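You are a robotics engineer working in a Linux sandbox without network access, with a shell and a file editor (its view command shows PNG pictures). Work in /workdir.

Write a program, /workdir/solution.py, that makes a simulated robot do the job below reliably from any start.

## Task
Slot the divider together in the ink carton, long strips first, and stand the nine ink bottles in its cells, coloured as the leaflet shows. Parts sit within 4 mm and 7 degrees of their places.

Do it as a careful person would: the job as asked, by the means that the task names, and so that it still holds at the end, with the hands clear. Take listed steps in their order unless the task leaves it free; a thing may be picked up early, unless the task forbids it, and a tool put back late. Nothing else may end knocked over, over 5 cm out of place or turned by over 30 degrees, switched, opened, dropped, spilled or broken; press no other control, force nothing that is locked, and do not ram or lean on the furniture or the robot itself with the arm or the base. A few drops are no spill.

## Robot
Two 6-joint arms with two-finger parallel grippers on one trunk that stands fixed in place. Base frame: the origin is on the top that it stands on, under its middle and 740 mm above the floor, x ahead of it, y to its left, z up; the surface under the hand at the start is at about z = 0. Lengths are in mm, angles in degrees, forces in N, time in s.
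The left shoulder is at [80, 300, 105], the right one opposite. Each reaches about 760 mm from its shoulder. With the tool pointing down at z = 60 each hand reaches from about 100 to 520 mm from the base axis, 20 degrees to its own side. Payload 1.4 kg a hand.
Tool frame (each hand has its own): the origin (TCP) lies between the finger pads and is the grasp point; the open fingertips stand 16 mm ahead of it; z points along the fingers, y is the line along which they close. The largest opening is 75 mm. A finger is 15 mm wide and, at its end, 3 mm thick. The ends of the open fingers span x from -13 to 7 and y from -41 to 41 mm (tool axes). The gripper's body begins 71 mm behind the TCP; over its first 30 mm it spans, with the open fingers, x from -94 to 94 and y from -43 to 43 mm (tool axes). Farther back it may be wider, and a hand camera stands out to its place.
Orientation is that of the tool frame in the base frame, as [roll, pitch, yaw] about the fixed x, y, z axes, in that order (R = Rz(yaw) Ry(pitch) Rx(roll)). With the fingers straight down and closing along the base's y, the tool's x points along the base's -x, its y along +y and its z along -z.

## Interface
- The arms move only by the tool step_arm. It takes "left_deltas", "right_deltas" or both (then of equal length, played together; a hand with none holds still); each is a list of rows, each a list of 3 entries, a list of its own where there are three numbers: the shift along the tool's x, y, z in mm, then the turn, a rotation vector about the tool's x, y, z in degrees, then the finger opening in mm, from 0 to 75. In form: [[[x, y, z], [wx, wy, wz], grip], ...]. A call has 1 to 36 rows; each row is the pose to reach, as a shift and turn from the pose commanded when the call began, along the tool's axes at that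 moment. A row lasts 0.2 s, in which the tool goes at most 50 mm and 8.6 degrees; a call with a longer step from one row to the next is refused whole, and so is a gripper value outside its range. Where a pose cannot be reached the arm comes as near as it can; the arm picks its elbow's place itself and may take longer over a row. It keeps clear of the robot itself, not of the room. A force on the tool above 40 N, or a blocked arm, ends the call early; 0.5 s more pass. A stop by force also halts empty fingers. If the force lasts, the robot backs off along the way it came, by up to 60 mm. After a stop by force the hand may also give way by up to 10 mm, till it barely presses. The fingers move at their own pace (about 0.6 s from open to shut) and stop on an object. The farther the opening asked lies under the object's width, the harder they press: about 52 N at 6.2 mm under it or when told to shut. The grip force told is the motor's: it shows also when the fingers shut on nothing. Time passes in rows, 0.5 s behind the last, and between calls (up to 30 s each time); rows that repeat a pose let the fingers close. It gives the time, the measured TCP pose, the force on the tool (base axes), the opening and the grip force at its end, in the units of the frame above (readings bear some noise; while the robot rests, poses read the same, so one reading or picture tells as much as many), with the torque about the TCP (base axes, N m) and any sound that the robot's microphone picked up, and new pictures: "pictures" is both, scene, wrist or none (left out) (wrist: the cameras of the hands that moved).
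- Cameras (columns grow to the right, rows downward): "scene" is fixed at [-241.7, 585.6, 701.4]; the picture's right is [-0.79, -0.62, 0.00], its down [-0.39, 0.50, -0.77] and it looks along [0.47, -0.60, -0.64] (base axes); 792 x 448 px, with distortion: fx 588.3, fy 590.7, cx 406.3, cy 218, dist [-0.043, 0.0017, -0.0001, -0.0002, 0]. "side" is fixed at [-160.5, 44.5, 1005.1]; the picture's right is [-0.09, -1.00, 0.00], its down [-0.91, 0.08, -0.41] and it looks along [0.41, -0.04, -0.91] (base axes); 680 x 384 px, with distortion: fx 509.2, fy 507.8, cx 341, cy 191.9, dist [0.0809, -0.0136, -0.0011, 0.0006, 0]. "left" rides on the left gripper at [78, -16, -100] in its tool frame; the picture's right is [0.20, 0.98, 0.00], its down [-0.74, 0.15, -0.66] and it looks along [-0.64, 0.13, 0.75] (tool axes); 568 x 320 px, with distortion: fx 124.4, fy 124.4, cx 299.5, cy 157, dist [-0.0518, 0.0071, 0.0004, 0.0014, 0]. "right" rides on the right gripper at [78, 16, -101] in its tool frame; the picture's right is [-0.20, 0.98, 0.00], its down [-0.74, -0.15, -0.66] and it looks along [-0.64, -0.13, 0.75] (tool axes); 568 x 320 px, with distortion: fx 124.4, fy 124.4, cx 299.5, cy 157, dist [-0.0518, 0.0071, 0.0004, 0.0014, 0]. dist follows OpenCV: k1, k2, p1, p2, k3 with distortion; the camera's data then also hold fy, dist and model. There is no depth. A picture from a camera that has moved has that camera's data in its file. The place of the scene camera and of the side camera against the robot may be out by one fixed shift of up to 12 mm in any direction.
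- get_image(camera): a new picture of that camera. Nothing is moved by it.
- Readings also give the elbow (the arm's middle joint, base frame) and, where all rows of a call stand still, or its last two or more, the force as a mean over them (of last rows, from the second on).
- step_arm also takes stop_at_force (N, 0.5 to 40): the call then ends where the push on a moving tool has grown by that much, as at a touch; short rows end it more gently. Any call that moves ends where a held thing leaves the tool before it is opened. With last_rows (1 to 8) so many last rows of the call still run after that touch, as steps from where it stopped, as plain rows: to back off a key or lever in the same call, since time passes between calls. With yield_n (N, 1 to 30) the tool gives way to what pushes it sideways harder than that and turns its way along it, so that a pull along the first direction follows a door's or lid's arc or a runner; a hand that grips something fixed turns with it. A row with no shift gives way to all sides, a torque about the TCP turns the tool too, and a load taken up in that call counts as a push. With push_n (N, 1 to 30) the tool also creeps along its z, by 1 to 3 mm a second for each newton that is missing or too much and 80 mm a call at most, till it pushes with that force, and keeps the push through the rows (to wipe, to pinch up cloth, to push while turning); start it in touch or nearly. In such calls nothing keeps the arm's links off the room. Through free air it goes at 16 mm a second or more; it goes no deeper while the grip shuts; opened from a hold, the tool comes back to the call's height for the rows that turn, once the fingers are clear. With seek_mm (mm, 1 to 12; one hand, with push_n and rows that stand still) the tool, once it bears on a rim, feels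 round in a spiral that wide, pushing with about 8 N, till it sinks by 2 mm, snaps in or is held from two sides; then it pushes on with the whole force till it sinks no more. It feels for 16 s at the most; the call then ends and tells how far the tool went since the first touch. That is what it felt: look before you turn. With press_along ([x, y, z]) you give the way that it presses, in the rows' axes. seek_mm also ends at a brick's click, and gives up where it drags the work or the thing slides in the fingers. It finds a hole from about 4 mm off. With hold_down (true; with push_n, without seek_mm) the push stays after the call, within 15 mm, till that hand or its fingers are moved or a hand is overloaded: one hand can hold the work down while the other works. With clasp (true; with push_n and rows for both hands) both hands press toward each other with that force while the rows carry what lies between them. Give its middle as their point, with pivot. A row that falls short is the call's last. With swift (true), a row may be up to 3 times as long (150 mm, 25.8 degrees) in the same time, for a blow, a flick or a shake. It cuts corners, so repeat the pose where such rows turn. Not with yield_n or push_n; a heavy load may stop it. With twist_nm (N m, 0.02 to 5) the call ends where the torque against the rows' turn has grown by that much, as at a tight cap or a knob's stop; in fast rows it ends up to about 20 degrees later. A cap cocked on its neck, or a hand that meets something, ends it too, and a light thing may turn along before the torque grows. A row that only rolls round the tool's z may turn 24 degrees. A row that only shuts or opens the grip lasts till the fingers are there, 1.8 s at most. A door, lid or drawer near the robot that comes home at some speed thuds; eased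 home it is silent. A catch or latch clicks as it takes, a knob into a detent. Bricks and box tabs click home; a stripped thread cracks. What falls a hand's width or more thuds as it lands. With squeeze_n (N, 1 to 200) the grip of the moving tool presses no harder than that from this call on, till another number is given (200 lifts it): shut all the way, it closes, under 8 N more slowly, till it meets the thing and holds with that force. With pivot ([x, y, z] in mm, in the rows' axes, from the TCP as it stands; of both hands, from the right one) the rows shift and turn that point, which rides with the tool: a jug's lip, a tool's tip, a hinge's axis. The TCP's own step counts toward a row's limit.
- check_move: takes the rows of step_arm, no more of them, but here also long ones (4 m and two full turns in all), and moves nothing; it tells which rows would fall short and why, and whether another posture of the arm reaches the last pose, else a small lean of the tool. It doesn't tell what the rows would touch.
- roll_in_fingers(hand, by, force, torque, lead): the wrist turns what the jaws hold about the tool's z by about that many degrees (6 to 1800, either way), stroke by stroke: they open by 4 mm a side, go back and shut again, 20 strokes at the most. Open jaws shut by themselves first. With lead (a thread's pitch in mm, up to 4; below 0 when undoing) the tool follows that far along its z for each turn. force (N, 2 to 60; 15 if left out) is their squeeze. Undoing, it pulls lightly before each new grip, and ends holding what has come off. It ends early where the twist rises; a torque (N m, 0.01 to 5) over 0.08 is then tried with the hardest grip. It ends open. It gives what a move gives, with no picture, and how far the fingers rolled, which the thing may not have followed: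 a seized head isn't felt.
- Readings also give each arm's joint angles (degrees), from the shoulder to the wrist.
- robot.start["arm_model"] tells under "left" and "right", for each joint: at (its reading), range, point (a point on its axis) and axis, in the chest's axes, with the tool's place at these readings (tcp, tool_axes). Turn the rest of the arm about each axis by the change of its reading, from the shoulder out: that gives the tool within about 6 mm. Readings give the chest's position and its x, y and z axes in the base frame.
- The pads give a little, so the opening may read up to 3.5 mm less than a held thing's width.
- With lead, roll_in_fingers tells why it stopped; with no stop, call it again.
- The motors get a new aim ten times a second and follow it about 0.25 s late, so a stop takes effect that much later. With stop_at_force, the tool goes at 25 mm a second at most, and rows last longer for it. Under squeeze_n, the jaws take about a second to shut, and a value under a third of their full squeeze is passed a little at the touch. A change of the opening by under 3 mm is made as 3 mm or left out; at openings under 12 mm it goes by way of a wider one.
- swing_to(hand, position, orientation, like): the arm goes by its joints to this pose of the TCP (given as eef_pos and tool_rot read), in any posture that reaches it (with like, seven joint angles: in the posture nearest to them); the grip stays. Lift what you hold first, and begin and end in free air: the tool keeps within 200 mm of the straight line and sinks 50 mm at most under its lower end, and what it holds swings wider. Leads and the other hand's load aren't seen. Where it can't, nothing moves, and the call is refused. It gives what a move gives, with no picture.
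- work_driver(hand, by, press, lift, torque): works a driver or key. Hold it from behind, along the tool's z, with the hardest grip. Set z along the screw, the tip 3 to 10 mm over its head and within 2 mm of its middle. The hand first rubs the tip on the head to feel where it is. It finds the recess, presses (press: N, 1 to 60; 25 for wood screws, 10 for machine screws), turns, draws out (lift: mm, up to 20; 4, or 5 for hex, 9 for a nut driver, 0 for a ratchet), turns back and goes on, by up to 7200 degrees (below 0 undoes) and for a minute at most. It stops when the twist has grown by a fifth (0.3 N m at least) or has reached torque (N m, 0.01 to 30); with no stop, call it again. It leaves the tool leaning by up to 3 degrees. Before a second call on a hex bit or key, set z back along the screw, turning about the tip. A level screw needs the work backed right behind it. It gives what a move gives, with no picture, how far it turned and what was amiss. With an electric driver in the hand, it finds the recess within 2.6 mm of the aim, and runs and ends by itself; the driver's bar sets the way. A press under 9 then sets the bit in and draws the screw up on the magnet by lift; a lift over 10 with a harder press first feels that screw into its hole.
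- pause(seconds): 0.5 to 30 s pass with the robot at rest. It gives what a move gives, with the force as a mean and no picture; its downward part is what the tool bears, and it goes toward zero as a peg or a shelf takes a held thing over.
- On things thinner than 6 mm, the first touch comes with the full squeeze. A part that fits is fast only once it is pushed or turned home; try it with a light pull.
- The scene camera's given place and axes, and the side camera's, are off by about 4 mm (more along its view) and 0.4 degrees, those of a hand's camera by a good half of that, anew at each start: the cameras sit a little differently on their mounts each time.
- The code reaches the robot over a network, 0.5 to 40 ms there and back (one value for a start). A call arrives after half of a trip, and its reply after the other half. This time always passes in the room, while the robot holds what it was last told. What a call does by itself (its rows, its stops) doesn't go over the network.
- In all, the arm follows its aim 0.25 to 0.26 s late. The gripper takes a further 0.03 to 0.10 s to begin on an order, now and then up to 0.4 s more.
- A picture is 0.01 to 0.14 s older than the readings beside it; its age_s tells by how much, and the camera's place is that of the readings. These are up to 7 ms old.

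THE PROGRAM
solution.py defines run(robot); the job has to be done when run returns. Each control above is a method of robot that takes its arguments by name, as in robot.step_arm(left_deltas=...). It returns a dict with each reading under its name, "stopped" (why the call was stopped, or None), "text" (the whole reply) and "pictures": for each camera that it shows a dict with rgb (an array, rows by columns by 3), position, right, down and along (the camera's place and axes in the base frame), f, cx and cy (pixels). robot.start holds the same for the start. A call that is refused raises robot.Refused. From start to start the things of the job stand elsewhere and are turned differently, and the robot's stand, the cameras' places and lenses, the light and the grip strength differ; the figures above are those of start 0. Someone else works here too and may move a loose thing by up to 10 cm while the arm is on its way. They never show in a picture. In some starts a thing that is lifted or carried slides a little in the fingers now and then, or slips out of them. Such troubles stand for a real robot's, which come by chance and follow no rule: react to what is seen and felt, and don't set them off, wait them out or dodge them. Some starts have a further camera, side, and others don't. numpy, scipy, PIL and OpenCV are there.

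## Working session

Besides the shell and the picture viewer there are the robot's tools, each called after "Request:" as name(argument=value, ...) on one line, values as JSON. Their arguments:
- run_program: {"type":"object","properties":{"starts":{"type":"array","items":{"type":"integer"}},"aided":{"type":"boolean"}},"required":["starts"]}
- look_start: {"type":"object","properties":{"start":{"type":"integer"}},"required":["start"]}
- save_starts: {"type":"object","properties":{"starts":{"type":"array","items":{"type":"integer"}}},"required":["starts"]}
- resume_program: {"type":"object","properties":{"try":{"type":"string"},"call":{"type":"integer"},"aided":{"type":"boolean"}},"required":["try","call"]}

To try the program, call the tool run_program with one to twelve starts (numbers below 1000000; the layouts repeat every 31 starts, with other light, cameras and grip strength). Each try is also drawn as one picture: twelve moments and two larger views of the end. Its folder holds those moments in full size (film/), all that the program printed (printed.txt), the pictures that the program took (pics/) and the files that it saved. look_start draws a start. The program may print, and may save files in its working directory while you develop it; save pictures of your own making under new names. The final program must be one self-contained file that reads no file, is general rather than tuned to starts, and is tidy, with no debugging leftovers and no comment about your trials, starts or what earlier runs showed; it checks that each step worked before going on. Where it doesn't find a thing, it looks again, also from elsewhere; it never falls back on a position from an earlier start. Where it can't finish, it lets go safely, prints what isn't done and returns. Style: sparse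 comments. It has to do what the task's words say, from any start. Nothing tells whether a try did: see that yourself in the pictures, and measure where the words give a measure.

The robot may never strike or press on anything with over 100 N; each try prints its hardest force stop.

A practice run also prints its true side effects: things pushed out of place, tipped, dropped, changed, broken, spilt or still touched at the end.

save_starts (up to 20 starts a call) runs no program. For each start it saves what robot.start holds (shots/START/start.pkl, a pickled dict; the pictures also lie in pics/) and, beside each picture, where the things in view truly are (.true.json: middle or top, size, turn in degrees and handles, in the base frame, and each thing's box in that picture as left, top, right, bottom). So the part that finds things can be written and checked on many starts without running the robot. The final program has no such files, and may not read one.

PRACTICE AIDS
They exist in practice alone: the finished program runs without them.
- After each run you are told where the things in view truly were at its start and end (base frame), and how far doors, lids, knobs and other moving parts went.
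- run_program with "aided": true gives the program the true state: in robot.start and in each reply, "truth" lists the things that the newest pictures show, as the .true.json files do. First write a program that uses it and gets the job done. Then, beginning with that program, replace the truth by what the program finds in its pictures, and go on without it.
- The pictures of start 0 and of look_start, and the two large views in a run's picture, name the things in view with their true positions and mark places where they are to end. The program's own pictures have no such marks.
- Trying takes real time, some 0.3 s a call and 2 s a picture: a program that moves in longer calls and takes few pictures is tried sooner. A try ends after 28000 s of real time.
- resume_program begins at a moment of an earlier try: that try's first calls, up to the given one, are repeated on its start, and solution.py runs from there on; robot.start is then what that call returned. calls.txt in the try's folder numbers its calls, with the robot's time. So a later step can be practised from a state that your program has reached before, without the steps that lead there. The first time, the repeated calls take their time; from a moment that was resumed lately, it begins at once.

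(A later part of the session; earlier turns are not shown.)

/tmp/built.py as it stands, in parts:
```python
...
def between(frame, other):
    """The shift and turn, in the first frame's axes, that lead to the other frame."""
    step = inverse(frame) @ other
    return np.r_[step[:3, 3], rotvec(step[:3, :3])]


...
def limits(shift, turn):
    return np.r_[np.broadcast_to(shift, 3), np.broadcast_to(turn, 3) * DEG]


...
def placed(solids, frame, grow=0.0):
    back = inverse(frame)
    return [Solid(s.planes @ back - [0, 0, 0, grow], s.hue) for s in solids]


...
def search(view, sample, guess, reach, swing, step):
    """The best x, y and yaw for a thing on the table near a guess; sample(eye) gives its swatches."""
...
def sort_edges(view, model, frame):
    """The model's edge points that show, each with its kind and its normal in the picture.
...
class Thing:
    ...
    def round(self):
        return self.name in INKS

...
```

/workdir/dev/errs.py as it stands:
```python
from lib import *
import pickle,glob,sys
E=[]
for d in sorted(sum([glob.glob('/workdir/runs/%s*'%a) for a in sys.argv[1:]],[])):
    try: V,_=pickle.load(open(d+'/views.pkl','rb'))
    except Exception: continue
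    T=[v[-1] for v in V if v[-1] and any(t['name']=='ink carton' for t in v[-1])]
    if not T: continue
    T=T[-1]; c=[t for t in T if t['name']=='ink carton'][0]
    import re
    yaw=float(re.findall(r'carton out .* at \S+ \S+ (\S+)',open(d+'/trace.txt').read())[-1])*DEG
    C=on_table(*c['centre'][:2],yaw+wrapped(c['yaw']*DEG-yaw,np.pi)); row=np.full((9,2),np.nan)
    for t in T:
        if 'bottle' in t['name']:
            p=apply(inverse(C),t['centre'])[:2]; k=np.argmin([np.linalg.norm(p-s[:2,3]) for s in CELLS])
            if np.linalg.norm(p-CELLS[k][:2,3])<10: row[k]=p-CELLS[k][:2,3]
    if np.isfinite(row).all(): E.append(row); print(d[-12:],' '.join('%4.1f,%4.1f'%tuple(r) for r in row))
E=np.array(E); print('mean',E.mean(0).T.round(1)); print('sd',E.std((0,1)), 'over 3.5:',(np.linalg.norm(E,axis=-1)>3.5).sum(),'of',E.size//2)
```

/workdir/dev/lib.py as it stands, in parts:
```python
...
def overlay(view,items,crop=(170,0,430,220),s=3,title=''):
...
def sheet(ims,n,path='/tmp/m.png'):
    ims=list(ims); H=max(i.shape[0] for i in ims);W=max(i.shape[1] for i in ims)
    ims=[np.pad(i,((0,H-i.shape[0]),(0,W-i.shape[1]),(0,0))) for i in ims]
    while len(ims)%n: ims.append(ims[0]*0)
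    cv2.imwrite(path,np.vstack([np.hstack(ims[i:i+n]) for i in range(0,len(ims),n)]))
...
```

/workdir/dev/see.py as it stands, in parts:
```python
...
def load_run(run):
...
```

View /tmp/m.png

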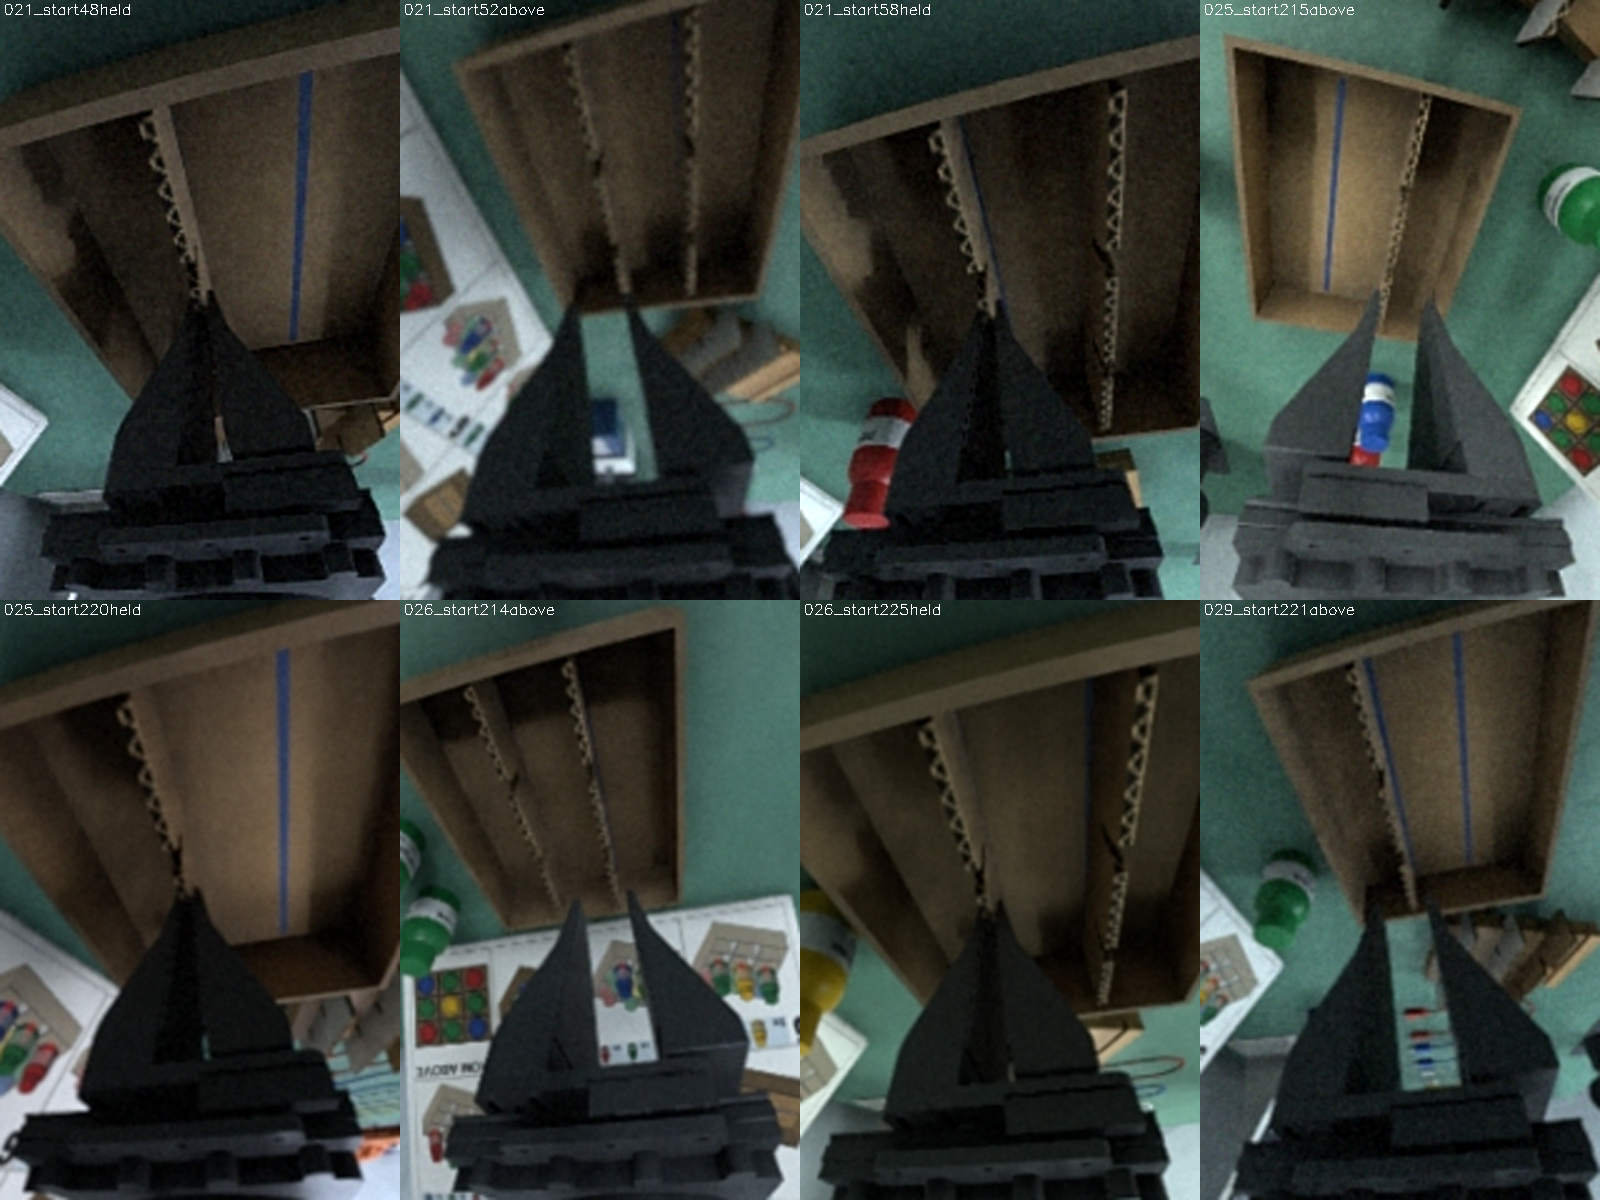

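```bash
cd /workdir; for s in 220 222 224 227; do echo == $s; grep "NOTE\|DROP\|ToDrag\|ByBody\|ByCap\|ASIDE" runs/029_start$s/trace.txt | sed 's/NOTE astray//' | cut -c1-110 | tr -s ' ' | tr '\n' ';'; echo; done; cd dev;  PYTHONPATH=.:$PYTHONPATH python errs.py 029
```

```text
== 220
 414 [ 0.6 -0.9 0.1]; 475 [ 1.5 -0.9 0. ]; 526 [-0.5 0.1 0. ]; 584 [-0. 0. -0.]; 642 [0. 0. 0.]; 707 [-0. -0. -0.]; 755 [-0. 0. -0.]; 806 [0. 0. 0.]; 833 NOTE stopped in row 9 (right hand): the held thing left the tool; the commanded pose is now the measured ; 978 NOTE the blue bottle is not in its seat;1036 PLAN blue ByBody call 507 right cost 1.4 tilt 90 x -8 pick -0 place 0 ASIDE [ 330. -510. 3.8 20. ;1066 DROP in 4.3 s;1072 NOTE FORCED: the held thing left the tool;1193 NOTE the blue bottle is not in its seat;1233 PLAN blue ByBody call 554 right cost 1.4 tilt 90 x -8 pick 0 place -0 ASIDE [ 390. -420. 4.1 20. ;1289 PLAN blue ByCap call 583 right cost 1.4 tilt 55 x -6 pick -0 place -15 ASIDE [ 390. -420. 0.] Fallen [;1389 [-0. -0. -0.];
== 222
 421 [-2.1 -0.3 -0. ]; 482 [-2.6 -0.4 -0.1]; 494 [ 0.1 -1.9 -0. ]; 514 DROP in 3.6 s; 520 NOTE FORCED: the held thing left the tool; 635 NOTE the red bottle is not in its seat; 698 PLAN red ByBody call 321 right cost 1.7 tilt -90 x 8 pick 180 place 180 ASIDE [ 250. -580. 1.5 20.; 767 PLAN red ByCap call 348 right cost 2.3 tilt 55 x -6 pick 0 place 75 ASIDE [150. 30. 0.] Fallen [ 247.3; 893 [-3.5 1.5 0. ]; 901 [-0.6 1.2 0. ]; 958 [ 0.8 -1. 0. ];1017 [ 0.7 -0.6 0. ];1071 [-1.5 0.1 -0. ];1125 [-0.5 -0.7 0. ];1159 NOTE second edge caught;1169 NOTE first edge caught;1181 NOTE second edge caught;1183 NOTE the green bottle has caught on an edge;1232 [-0. -0. -0.];1275 [-1.8 0.5 0. ];
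== 224
 395 [-1.7 -1.5 -0. ]; 453 [-1.5 -2.5 0. ]; 472 [-1. -0.3 0. ]; 519 [-3. -0.9 -0. ]; 527 [-0.4 -1. 0. ]; 596 [-3.1 0.8 0. ]; 618 [-3.1 -0.4 0. ]; 635 [-3. 0.6 -0. ]; 708 [-2.7 -0.3 0. ]; 717 [-1. 1. 0.]; 770 [-1.3 -0.3 -0. ]; 817 [ 0.1 -0.7 0. ]; 835 DROP in 3.9 s; 841 NOTE FORCED: the held thing left the tool; 983 NOTE the green bottle is not in its seat;1021 PLAN green ByCap call 555 right cost 11.5 tilt -40 x 6 pick 150 place -135 ASIDE [ 380. -420. 0.] Fall;1039 NOTE the green is no longer there;1139 PLAN green ByCap call 578 right cost 11.7 tilt -40 x 6 pick 150 place -135 ASIDE [ 380. -420. 0.] Fall;1160 NOTE the green is no longer there;1245 PLAN green ByCap call 601 right cost 11.8 tilt -55 x 7 pick 150 place 75 ASIDE [ 340. -490. 0.] Fallen;1392 [-2.9 0.4 -0. ];1402 [-1.9 1.1 -0. ];1451 [-3.6 0.1 -0. ];1458 [ 0.6 -0.5 -0. ];
== 227
 402 [-3.2 1. -0. ]; 411 [-0.2 0.5 0. ]; 464 [0.4 1. 0. ]; 509 [-2.2 -0.8 -0. ]; 569 [ 1.5 -0.4 0. ]; 628 [-0.3 1.5 0. ]; 680 [0.4 1.1 0.1]; 727 [ 1.6 -0.7 0.1]; 779 [ 0.1 -0.1 0. ]; 824 [-0.5 0.9 0. ];
029_start220 -1.9,-1.0 -0.3,-0.5 -0.8, 0.7  0.1, 1.7 -0.3, 2.0 -2.0, 4.0  0.5, 1.2  1.9, 2.8 -2.4, 2.4
029_start222  1.0,-0.2  2.1, 0.5 -0.1,-0.2  0.4, 2.1  1.0,-0.2 -0.2,-1.1  0.9,-0.9 -0.1,-0.9 -1.4,-1.8
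029_start224 -1.9,-0.6  0.1,-0.5 -0.0,-0.7 -2.0, 3.1  0.3, 0.9 -0.2,-0.2 -0.6,-1.2  0.2, 1.5  1.6,-0.3
029_start227 -0.8, 1.1 -1.8, 1.0  0.2,-1.1 -0.0, 2.1 -1.0,-0.0 -1.0, 1.9  0.8, 1.1 -0.2, 1.0 -1.2, 0.9
mean [[-0.9  0.  -0.2 -0.4 -0.  -0.9  0.4  0.4 -0.8]
 [-0.2  0.1 -0.3  2.2  0.7  1.2  0.   1.1  0.3]]
sd [1.1  1.37] over 3.5: 2 of 36
```

```bash
cd /workdir; grep -B1 -A4 "astray" runs/029_start220/trace.txt | grep "pic\|astray" | cut -c1-100; grep PLAN runs/029_start220/trace.txt | cut -c1-90
```

```text
 414   pic 72 carton out 0.4 sup 0.95 n 121 surp 1 at 375.2 -245.0 79.2 | rel l(-0.9 -23.5 25.0)0 s(
 414 NOTE astray [ 0.6 -0.9  0.1]
 417   pic 73 carton out 0.7 sup 1.00 n 164 surp 1 at 375.2 -244.8 79.2 | rel l(-0.9 -23.5 25.0)0 s(
 417 CHECK True pic 73 0.88 23 -0.7 -0.1 3.2
 475   pic 88 carton out 0.3 sup 0.92 n 142 surp 0 at 373.1 -244.9 80.2 | rel l(-1.3 -23.5 25.0)0 s(
 475 NOTE astray [ 1.5 -0.9  0. ]
 478   pic 89 carton out 0.5 sup 0.98 n 172 surp 0 at 373.2 -245.0 80.2 | rel l(-1.3 -23.5 25.0)0 s(
 478 CHECK True pic 89 0.68 21 0.2 -1.2 2.8
 526   pic 102 carton out 0.1 sup 0.89 n 126 surp 0 at 371.5 -243.4 81.1 | rel l(-1.3 -23.5 25.0)0 s
 526 NOTE astray [-0.5  0.1  0. ]
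 530   pic 103 carton out 0.6 sup 0.92 n 168 surp 1 at 372.0 -243.7 81.1 | rel l(-1.3 -23.5 25.0)0 s
 530 CHECK True pic 103 0.57 17 -0.0 0.3 2.2
 584   pic 114 carton out 0.2 sup 0.88 n 130 surp 0 at 372.3 -242.1 81.1 | rel l(-1.6 -24.5 25.0)2 s
 584 NOTE astray [-0.  0. -0.]
 587   pic 115 carton out 0.6 sup 0.99 n 178 surp 0 at 372.3 -242.0 81.0 | rel l(-1.6 -24.5 25.0)2 s
 587 CHECK True pic 115 0.90 19 0.6 1.3 1.0
 641   pic 126 carton out 0.3 sup 0.88 n 104 surp 0 at 373.1 -241.4 81.0 | rel l(-1.2 -24.5 25.0)3 s
 642 NOTE astray [0. 0. 0.]
 644   pic 127 carton out 0.5 sup 0.94 n 147 surp 1 at 373.5 -241.7 80.8 | rel l(-1.2 -24.5 25.0)3 s
 644 CHECK True pic 127 0.74 17 0.4 0.3 0.4
 707   pic 142 carton out 0.2 sup 0.65 n 56 surp 0 at 372.6 -241.1 80.8 | rel l(-0.4 -23.3 25.0)0 s(
 707 NOTE astray [-0. -0. -0.]
 710   pic 143 carton out 0.7 sup 0.93 n 119 surp 1 at 372.6 -241.2 80.9 | rel l(-0.4 -23.3 25.0)0 s
 710 CHECK True pic 143 0.68 17 -1.8 2.2 0.9
 755   pic 154 carton out 0.1 sup 0.88 n 84 surp 0 at 372.3 -242.1 81.0 | rel l(-0.8 -23.3 25.0)0 s(
 755 NOTE astray [-0.  0. -0.]
 758   pic 155 carton out 0.5 sup 0.90 n 109 surp 0 at 372.6 -242.3 80.9 | rel l(-0.8 -23.3 25.0)0 s
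 758 CHECK True pic 155 1.00 21 0.9 1.0 0.2
 806   pic 166 carton out 0.9 sup 1.00 n 12 surp 0 at 369.4 -241.6 81.3 | rel l(-0.9 -22.3 25.0)0 s(
 806 NOTE astray [0. 0. 0.]
 809   pic 167 carton out 1.5 sup 0.81 n 61 surp 1 at 370.7 -242.3 80.8 | rel l(-0.9 -22.3 25.0)0 s(
 809 CHECK True pic 167 0.75 12 2.6 0.2 -1.8
1389   pic 226 carton out 0.4 sup 0.76 n 38 surp 1 at 371.1 -242.0 80.7 | rel l(-0.5 -22.4 25.0)0 s(
1389 NOTE astray [-0. -0. -0.]
1392   pic 227 carton out 0.8 sup 0.84 n 77 surp 1 at 371.1 -241.8 80.9 | rel l(-0.5 -22.4 25.0)0 s(
1392 CHECK True pic 227 0.87 20 -1.6 1.2 0.6
 174 PLAN long  call 36 right cost 1.2 tilt 10 x -3 pick 180 place 0 way [1. 0. 0.] angle 
 226 PLAN long  call 68 right cost 1.0 tilt 10 x -3 pick 180 place -0 way [-1. -0. -0.] an
 273 PLAN short  call 101 right cost 1.7 tilt 20 x -2 pick 180 place -90 way [-0. -1.  0.]
 322 PLAN short  call 133 right cost 1.8 tilt 20 x -2 pick 180 place -90 way [ 0.  1. -0.]
 374 PLAN blue  call 165 right cost 1.3 tilt 12 x -1 pick -45 place -75 way [0. 1. 0.] ang
 422 PLAN green  call 198 right cost 1.1 tilt 12 x -1 pick -15 place -45 way [0. 1. 0.] an
 482 PLAN red  call 241 right cost 1.3 tilt 12 x -1 pick 30 place -45 way [0. 1. 0.] angle
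 536 PLAN green  call 277 right cost 1.3 tilt 22 x -2 pick -60 place -75 way [-0. -1. -0.]
 594 PLAN yellow  call 311 right cost 1.4 tilt 22 x -2 pick -15 place -75 way [-0. -1. -0.
 654 PLAN green  call 344 right cost 1.6 tilt 22 x -2 pick -45 place -60 way [-0. -1. -0.]
 714 PLAN red  call 390 right cost 1.0 tilt 22 x -2 pick -45 place -75 way [-0. -1. -0.] a
 762 PLAN green  call 426 right cost 2.9 tilt 42 x -5 pick -30 place -75 way [-0. -1. -0.]
 815 PLAN blue  call 463 right cost 1.5 tilt 22 x -2 pick -30 place -75 way [-0. -1. -0.] 
1036 PLAN blue ByBody call 507 right cost 1.4 tilt 90 x -8 pick -0 place 0 ASIDE [ 330.  -
1233 PLAN blue ByBody call 554 right cost 1.4 tilt 90 x -8 pick 0 place -0 ASIDE [ 390.  -
1289 PLAN blue ByCap call 583 right cost 1.4 tilt 55 x -6 pick -0 place -15 ASIDE [ 390. -
1336 PLAN blue  call 609 right cost 1.5 tilt 22 x -2 pick -15 place -75 way [-0. -1. -0.] 
```

```bash
cd /workdir/dev; cat > /tmp/e6.py <<'E'
from see import *
views,fits=load_run('029_start220'); ims=[]
for n,k,ink in [(102,2,'red'),(114,3,'green'),(126,4,'yellow'),(142,5,'green'),(154,6,'red'),(166,7,'green'),(226,8,'blue'),(143,5,'green')]:
    v=views[n]; _,_,model,fr,front,_=[x for x in fits if x[0]==n and x[1]=='carton'][-1]
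    v.in_front=front+placed(model.solids,fr); seat=fr@CELLS[k]
    f=fit(v,BOTTLES[ink],seat,np.diag(limits((3,3,.2),(.2,.2,.01))**2)); print(n,f.support,f.count,between(seat,f.frame)[:3],len(sort_edges(v,BOTTLES[ink],seat).points))
    ims.append(overlay(v,[(BOTTLES[ink],f.frame)],(240,70,360,200),3.3,str(n)))
sheet(ims,4)
E
PYTHONPATH=.:$PYTHONPATH python /tmp/e6.py
```

```text
102 0.8235294117647058 14 [-0.22  0.35  0.01] 18
114 0.8181818181818182 9 [ 0.85  2.5  -0.01] 12
126 1.0 12 [ 0.15 -0.14 -0.  ] 12
142 0.6666666666666666 10 [-2.28  3.62 -0.05] 18
154 1.0 11 [ 0.47  1.94 -0.03] 11
166 0.0 0 [0. 0. 0.] 11
226 0.8333333333333334 10 [-2.78  1.75 -0.02] 11
143 0.625 15 [-1.75  2.28  0.01] 26
```

View /tmp/m.png

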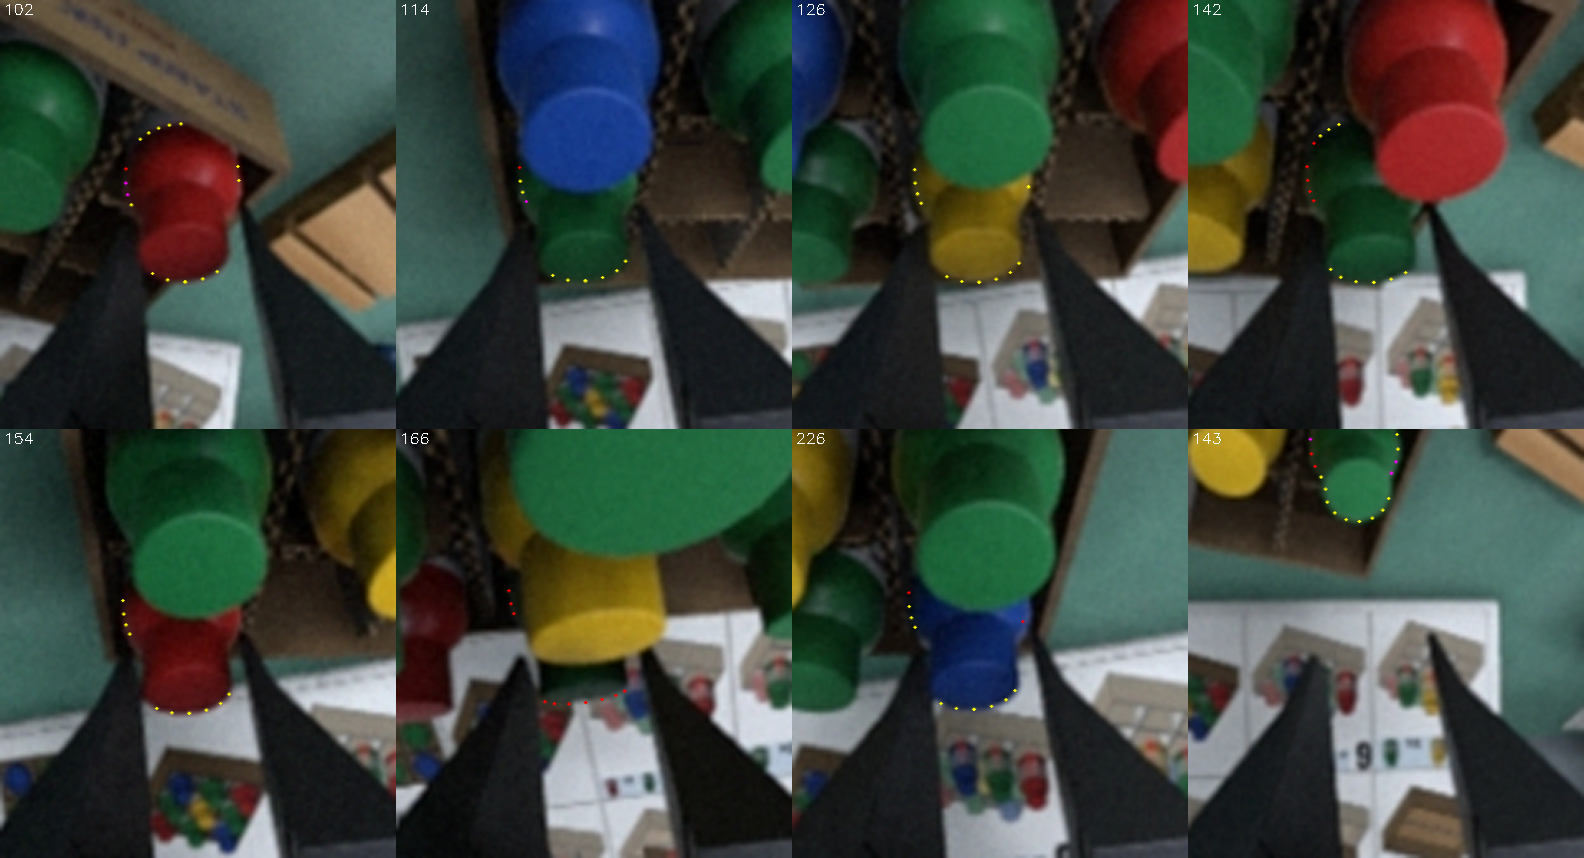

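```bash
cd /workdir; awk '$1>=585 && $1<=665' runs/029_start224/trace.txt | cut -c1-170 | sed 's/out .* at /at /'
```

```text
 585       go#326 rows 2 err -0.3 0.7 0.3 | 0.0 -0.1 -0.0 0.1 -0.3 -0.1 F 0.5 -1.2 -3.5
 585     steer 0.8 -0.5 0.7 0.8 0.1 0.1 -4.9
 587       go#327 rows 5 err -2.0 1.8 2.0 | 0.0 -0.2 -0.4 0.9 -0.6 0.2 F 1.9 0.6 4.9
 587   pic 121 held 1.00 0.4 -0.0 0.0 0.0 -0.4 -0.0 w 26.7 
 588   pic 121 carton at 246.7 -281.4 20.3 | rel -54.2 3.1 4.5 0.4 -0.0 -45.1 | true-est 0.3 -0.1 -0.0 tilt 1
 588     settled -3.0 1.3 0.5
 589       go#329 rows 2 err -1.5 -0.1 0.1 | -0.3 0.3 -0.1 0.5 -0.3 -0.6 F -1.9 3.3 -4.1
 590   pic 122 held 0.90 -0.2 0.0 -0.0 -0.0 0.1 -0.0 w 26.7 
 590   pic 122 carton at 246.2 -281.5 20.2 | rel -54.8 1.0 8.0 0.2 0.8 -44.6 | true-est 0.6 -0.2 -0.5 tilt 0
 591       go#331 rows 2 err 0.0 -0.2 -0.2 | 0.0 0.1 0.0 0.0 0.1 0.2 F -0.1 0.6 -3.1
 591     steer 0.4 -0.0 -0.4 0.7 0.5 0.4 -3.3
 592       go#332 rows 2 err -2.5 1.3 1.9 | 0.3 -0.2 -0.3 1.0 -0.1 0.3 F 2.7 -0.9 4.3
 593   pic 123 held 0.88 -0.1 -0.1 0.1 0.0 0.0 0.0 w 26.7 
 593   pic 123 carton at 246.6 -281.5 20.3 | rel -55.8 2.7 4.5 0.2 0.4 -45.0 | true-est 0.2 -0.3 -0.0 tilt 0
 593     settled -3.8 -0.1 0.5
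 596     grip (36.0,) 35.6
 596   pic 124 carton at 246.4 -281.4 20.4 | rel l(-0.9 -24.0 25.0)2 s(-27.5 -0.0 25.0)0 l(-0.4 23.4 25.0)0 s(25.3 -0.2 25.0)0
 596 NOTE astray [-3.1  0.8  0. ]
 598     grip (0.0,) 26.7
 599       go#339 rows 2 err -1.6 0.5 0.7 | 0.3 -0.1 -0.1 0.5 0.1 0.0 F -1.9 2.9 -4.8
 599   pic 125 held 0.90 -0.1 0.1 0.1 -0.1 0.1 -0.0 w 26.7 
 600   pic 125 carton at 246.1 -281.0 20.3 | rel -54.7 0.5 8.7 -0.2 0.4 -44.6 | true-est -0.6 -0.6 -0.2 tilt 0
 601       go#341 rows 2 err -0.2 1.1 -0.4 | 0.4 0.3 -0.1 0.1 0.0 0.0 F -1.1 2.5 -3.3
 601       go#342 rows 1 err 0.1 -0.1 -0.2 | -0.2 0.1 0.0 0.0 0.0 0.5 F 0.8 2.1 -2.6
 601     steer 0.5 -0.1 0.0 0.8 0.5 0.4 -5.2
 603       go#343 rows 5 err -2.3 1.8 1.5 | 0.6 -0.2 -0.2 0.8 -0.1 0.2 F 0.3 -2.1 3.3
 604   pic 126 held 0.94 0.1 -0.0 0.1 0.0 -0.1 -0.0 w 26.7 
 604   pic 126 carton at 246.4 -281.1 20.4 | rel -54.9 2.9 4.1 0.0 0.2 -44.6 | true-est -0.2 0.2 0.4 tilt 0
 604     settled -3.4 0.8 0.1
 606       go#345 rows 2 err -1.3 0.8 -0.2 | 0.3 0.1 -0.0 0.3 0.0 -0.0 F -2.0 2.8 -4.3
 606   pic 127 held 0.86 0.3 -0.0 -0.1 0.0 -0.3 -0.0 w 26.7 
 606   pic 127 carton at 246.3 -281.5 20.3 | rel -54.2 1.6 7.7 -0.1 0.2 -44.6 | true-est 0.6 -0.1 -0.2 tilt 0
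 607       go#347 rows 2 err -0.3 0.6 -0.0 | -0.1 -0.1 0.0 0.0 -0.2 0.0 F 0.8 2.4 -3.2
 607     steer 0.7 -0.6 0.6 0.3 0.6 -0.1 -3.0
 608       go#348 rows 2 err -2.7 0.5 1.7 | -0.0 -0.1 -0.4 1.0 -0.1 0.1 F -1.3 -1.8 4.8
 609   pic 128 held 0.88 0.1 -0.0 0.0 0.0 -0.1 0.0 w 26.7 
 609   pic 128 carton at 246.5 -281.6 20.4 | rel -56.1 2.0 4.2 0.1 0.4 -45.1 | true-est 0.2 -0.7 0.3 tilt 1
 609     settled -3.6 -0.7 0.2
 611       go#350 rows 2 err -0.7 0.4 -0.3 | 0.1 0.4 -0.1 0.2 -0.1 -0.1 F -2.6 -1.6 -3.9
 611   pic 129 held 0.90 -0.0 -0.0 0.0 -0.0 -0.0 -0.0 w 26.7 
 611   pic 129 carton at 246.3 -281.8 20.3 | rel -53.8 1.1 7.7 0.1 0.5 -44.8 | true-est -0.2 -0.4 -0.2 tilt 1
 612       go#352 rows 1 err -0.2 0.2 0.4 | 0.1 -0.2 0.0 0.1 -0.0 -0.1 F 0.1 2.3 -3.6
 612     steer 0.4 -0.2 0.1 0.8 0.3 0.1 -1.4
 613       go#353 rows 2 err -1.8 1.0 1.8 | 0.2 0.2 -0.5 0.9 -0.1 0.1 F -0.9 -1.3 5.3
 614   pic 130 held 1.00 0.2 -0.0 0.0 0.0 -0.2 0.0 w 26.7 
 614   pic 130 carton at 246.5 -281.6 20.4 | rel -55.1 1.8 4.4 0.1 0.4 -45.0 | true-est 0.6 0.1 0.1 tilt 1
 614     settled -2.8 -0.2 0.4
 617     grip (36.0,) 35.9
 617   pic 131 carton at 246.5 -281.6 20.3 | rel l(-0.9 -24.0 25.0)1 s(-27.5 -0.0 25.0)0 l(-0.4 23.4 25.0)0 s(25.3 -0.2 25.0)0
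 618 NOTE astray [-3.1 -0.4  0. ]
 619     grip (0.0,) 26.7
 620       go#360 rows 2 err -1.0 2.0 -0.3 | 0.5 0.2 -0.0 0.2 -0.3 0.0 F -3.2 -0.3 -4.3
 621   pic 132 held 0.80 0.1 0.1 0.2 -0.0 -0.1 -0.0 w 26.7 
 621   pic 132 carton at 246.4 -281.5 20.4 | rel -53.4 2.6 7.9 0.2 0.4 -44.5 | true-est 0.1 0.0 -0.4 tilt 1
 622       go#362 rows 2 err -0.1 0.4 -0.3 | -0.0 0.2 -0.0 0.0 -0.2 0.0 F -0.5 1.6 -2.7
 622     steer 0.7 -0.7 0.3 -0.3 0.5 0.7 -3.9
 623       go#363 rows 2 err -2.2 1.4 1.6 | 0.2 -0.5 -0.1 0.7 -0.2 0.4 F 2.0 -2.2 2.5
 624   pic 133 held 0.94 0.1 -0.1 -0.1 0.1 -0.1 0.0 w 26.7 
 624   pic 133 carton at 246.7 -281.6 20.4 | rel -54.7 2.6 4.0 0.3 -0.1 -45.2 | true-est 0.5 -0.6 0.5 tilt 1
 624     settled -3.0 0.6 0.0
 625       go#365 rows 2 err -0.2 -0.7 -0.2 | -0.2 0.4 -0.1 0.1 -0.0 -0.4 F -2.2 0.9 -4.5
 626   pic 134 held 0.83 -0.0 0.1 0.0 -0.1 -0.0 0.0 w 26.7 
 626   pic 134 carton at 246.7 -281.7 20.4 | rel -53.8 -0.4 7.8 -0.1 0.4 -44.7 | true-est 0.4 -0.3 0.7 tilt 1
 626     steer 0.9 -0.3 -0.8 -0.2 -0.2 0.3 0.3
 627       go#367 rows 2 err -1.6 0.0 1.7 | -0.1 -0.0 -0.4 0.8 0.0 0.3 F 1.8 -0.2 2.9
 628   pic 135 held 0.90 0.0 -0.1 0.0 0.0 -0.0 -0.0 w 26.7 
 628   pic 135 carton at 246.8 -281.5 20.5 | rel -55.2 0.7 4.2 0.1 0.3 -45.4 | true-est 0.3 0.2 0.3 tilt 1
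 628     settled -2.1 -1.0 0.2
 629       go#369 rows 2 err -0.3 -0.5 -0.4 | -0.1 0.3 -0.0 0.0 -0.0 -0.5 F -3.2 -1.0 -5.4
 630   pic 136 held 0.87 0.4 0.2 -0.1 -0.1 -0.4 0.0 w 26.7 
 630   pic 136 carton at 246.5 -281.6 20.5 | rel -53.1 -0.6 7.5 -0.3 -0.0 -44.6 | true-est -0.1 -0.4 -0.0 tilt 1
 630     steer 0.5 0.3 -0.5 -0.5 -0.3 -0.1 0.4
 631       go#371 rows 2 err -1.0 1.5 1.5 | 0.2 0.2 -0.4 0.7 -0.2 0.3 F 2.5 1.6 5.1
 632   pic 137 held 1.00 -0.4 0.0 0.3 -0.0 0.3 -0.0 w 26.7 
 632   pic 137 carton at 246.9 -281.2 20.5 | rel -54.6 2.4 4.3 0.4 0.7 -45.0 | true-est -0.1 -0.1 0.2 tilt 1
 632     settled -2.8 0.5 0.3
 634     grip (36.0,) 35.9
 635   pic 138 carton at 247.0 -281.4 20.5 | rel l(-0.9 -24.0 25.0)1 s(-27.5 -0.0 25.0)0 l(-0.4 23.4 25.0)0 s(25.3 -0.2 25.0)0
 635 NOTE astray [-3.   0.6 -0. ]
 636     grip (0.0,) 26.7
 637       go#378 rows 2 err -0.9 0.0 -0.7 | 0.0 0.2 0.1 0.1 0.1 0.0 F -1.9 1.6 -4.7
 638   pic 139 held 0.87 0.0 0.1 -0.1 -0.0 -0.1 -0.0 w 26.7 
 638   pic 139 carton at 246.8 -281.2 20.4 | rel -54.2 0.2 7.2 -0.1 0.3 -45.0 | true-est -0.2 -0.6 0.3 tilt 1
 639       go#380 rows 1 err -0.6 0.1 0.6 | 0.0 -0.3 0.0 0.2 0.0 0.1 F 0.7 -0.8 -3.5
 639     steer 0.6 -0.6 -0.0 1.0 0.1 -0.4 -0.4
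 640       go#381 rows 2 err -1.8 0.4 1.9 | 0.1 0.1 -0.5 0.9 -0.0 -0.1 F 0.7 1.7 4.7
 641   pic 140 held 0.90 0.1 -0.1 0.1 0.0 -0.2 -0.0 w 26.7 
 641   pic 140 carton at 247.0 -281.3 20.4 | rel -55.5 1.3 4.4 -0.0 0.4 -44.7 | true-est 0.6 -0.3 0.1 tilt 1
 641     settled -2.7 -0.9 0.4
 642       go#383 rows 2 err -0.5 0.9 -0.7 | 0.1 0.3 0.0 0.1 -0.1 0.4 F -2.6 1.3 -4.3
 643   pic 141 held 0.83 0.2 -0.0 -0.0 -0.0 -0.2 0.0 w 26.7 
 643   pic 141 carton at 246.6 -281.4 20.4 | rel -52.7 1.3 7.2 0.1 0.1 -45.3 | true-est 0.2 -0.0 0.3 tilt 1
 644       go#385 rows 1 err 0.0 0.3 0.0 | 0.0 -0.0 0.0 0.0 -0.0 0.4 F -0.5 0.8 -3.7
 644     steer 0.5 -0.1 0.4 0.0 0.1 -0.2 0.6
 644       go#386 rows 2 err -1.4 1.2 1.8 | 0.3 -0.1 -0.4 0.8 -0.0 0.4 F 0.2 -1.2 6.1
 645   pic 142 held 0.94 -0.0 0.0 0.0 -0.0 -0.0 -0.0 w 26.7 
 646   pic 142 carton at 247.0 -281.3 20.5 | rel -54.6 2.1 4.4 0.1 0.3 -45.2 | true-est 0.1 -0.1 0.1 tilt 1
 646     settled -2.6 0.3 0.4
 647       go#388 rows 2 err -0.8 0.1 1.1 | -0.1 -0.1 -0.2 0.4 -0.1 -0.1 F -2.3 1.7 -4.3
 647   pic 143 held 0.80 0.7 0.1 -0.1 -0.0 -0.7 0.0 w 26.7 
 648   pic 143 carton at 246.6 -281.3 20.4 | rel -52.8 -0.0 9.1 -0.2 -0.5 -44.9 | true-est 0.3 -0.0 -0.5 tilt 1
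 648     steer 0.5 0.2 0.1 1.1 0.0 -0.5 0.1
 649       go#390 rows 2 err -1.5 1.1 2.0 | 0.3 0.1 -0.5 0.9 -0.2 -0.1 F 1.1 0.9 4.9
 649   pic 144 held 1.00 -0.6 -0.1 0.3 0.0 0.4 0.0 w 26.7 
 650   pic 144 carton at 247.0 -281.0 20.4 | rel -55.6 2.2 4.8 0.4 0.9 -44.6 | true-est 0.7 0.0 -0.3 tilt 2
 650     settled -3.4 -0.2 0.8
 653     grip (36.0,) 35.9
 654       go#394 rows 7 err -0.5 -0.0 1.5 | -0.0 -0.4 -0.2 0.3 -0.0 -0.1 F -1.8 -1.7 -5.1
 655       go#395 rows 7 err 0.9 1.0 1.3 | -0.5 -0.2 -0.2 -0.2 -1.0 -0.9 F 0.8 3.4 -4.6
 655   pic 145 carton at 246.8 -281.3 20.4 | rel l(-0.5 -23.1 25.0)0 s(-27.5 -0.0 25.0)0 l(-0.4 23.4 25.0)0 s(25.3 -0.2 25.0)0
 656 CHECK True pic 145 0.96 22 -2.6 2.2 0.9
 660 PLAN yellow  call 396 right cost 3.6 tilt 32 x -3 pick -30 place -60 way [-0. -1. -0.] angle 14 Thing [ 530.9 -568.3   -0. ]
 664       go#397 rows 18 err -4.3 -2.6 -5.7 | -0.2 0.2 0.6 0.2 0.8 -0.5 F -9.4 6.9 -5.0
 664   pic 146 yellow at 530.8 -568.2 -0.2 | rel -6.5 -2.5 79.8 -1.7 -2.9 -30.2
```

```bash
cd /workdir; python - <<'E'
import re,glob,numpy as np
for kind in ('bottle','long'):
    P=[];F=[];Ls=[]
    for d in sorted(glob.glob('/workdir/runs/02[3569]*/trace.txt')):
        seq=[];cur=None
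        for l in open(d):
            if 'PLAN' in l: cur='long' if 'long' in l else 'short' if 'short' in l else 'bottle'; seq=[]
            if 'grip (' in l:
                if seq: Ls.append(seq[-1])
                seq=[]
            m=re.search(r'settled (\S+) (\S+) (\S+)',l)
            if m and cur==kind:
                v=np.array(list(map(float,m.groups())))[:2]
                if seq: P.append(np.r_[seq[-1],v])
                else: F.append(v)
                seq.append(v)
    P=np.array(P);F=np.array(F);Ls=np.array(Ls)
    print(kind,len(F),'first',F.mean(0).round(2),F.std(0).round(2),'last',Ls.mean(0).round(2),Ls.std(0).round(2),len(P),'slope',[(P[:,k]@P[:,k+2]/(P[:,k]@P[:,k])).round(2) for k in (0,1)])
E
```

```text
bottle 113 first [-0.77 -0.02] [1.43 0.99] last [-0.43 -0.02] [1.21 0.83] 74 slope [np.float64(0.63), np.float64(0.38)]
long 28 first [ 0.24 -0.11] [0.6  1.03] last [ 0.22 -0.04] [0.57 0.82] 3 slope [np.float64(0.7), np.float64(0.42)]
```

```bash
cd /workdir; python - <<'E'
import re,glob,numpy as np
from collections import Counter
C=Counter()
for d in sorted(glob.glob('/workdir/runs/02[0-9]*/trace.txt')):
    zs=[];cur=None
    for l in open(d):
        if 'PLAN' in l: cur='short' in l
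        if 'steer' in l: zs=[]
        m=re.search(r'carton out .*rel \S+ \S+ (-?[\d.]+) ',l)
        if m: zs.append(round(float(m.group(1))-25))
        if 'settled' in l and cur:
            C[len(zs)]+=1
            if max(zs)>5: print(d[14:26],zs)
print(C)
E
```

```text
029_start221 [18, 18, 18]
Counter({1: 25, 3: 5})
```

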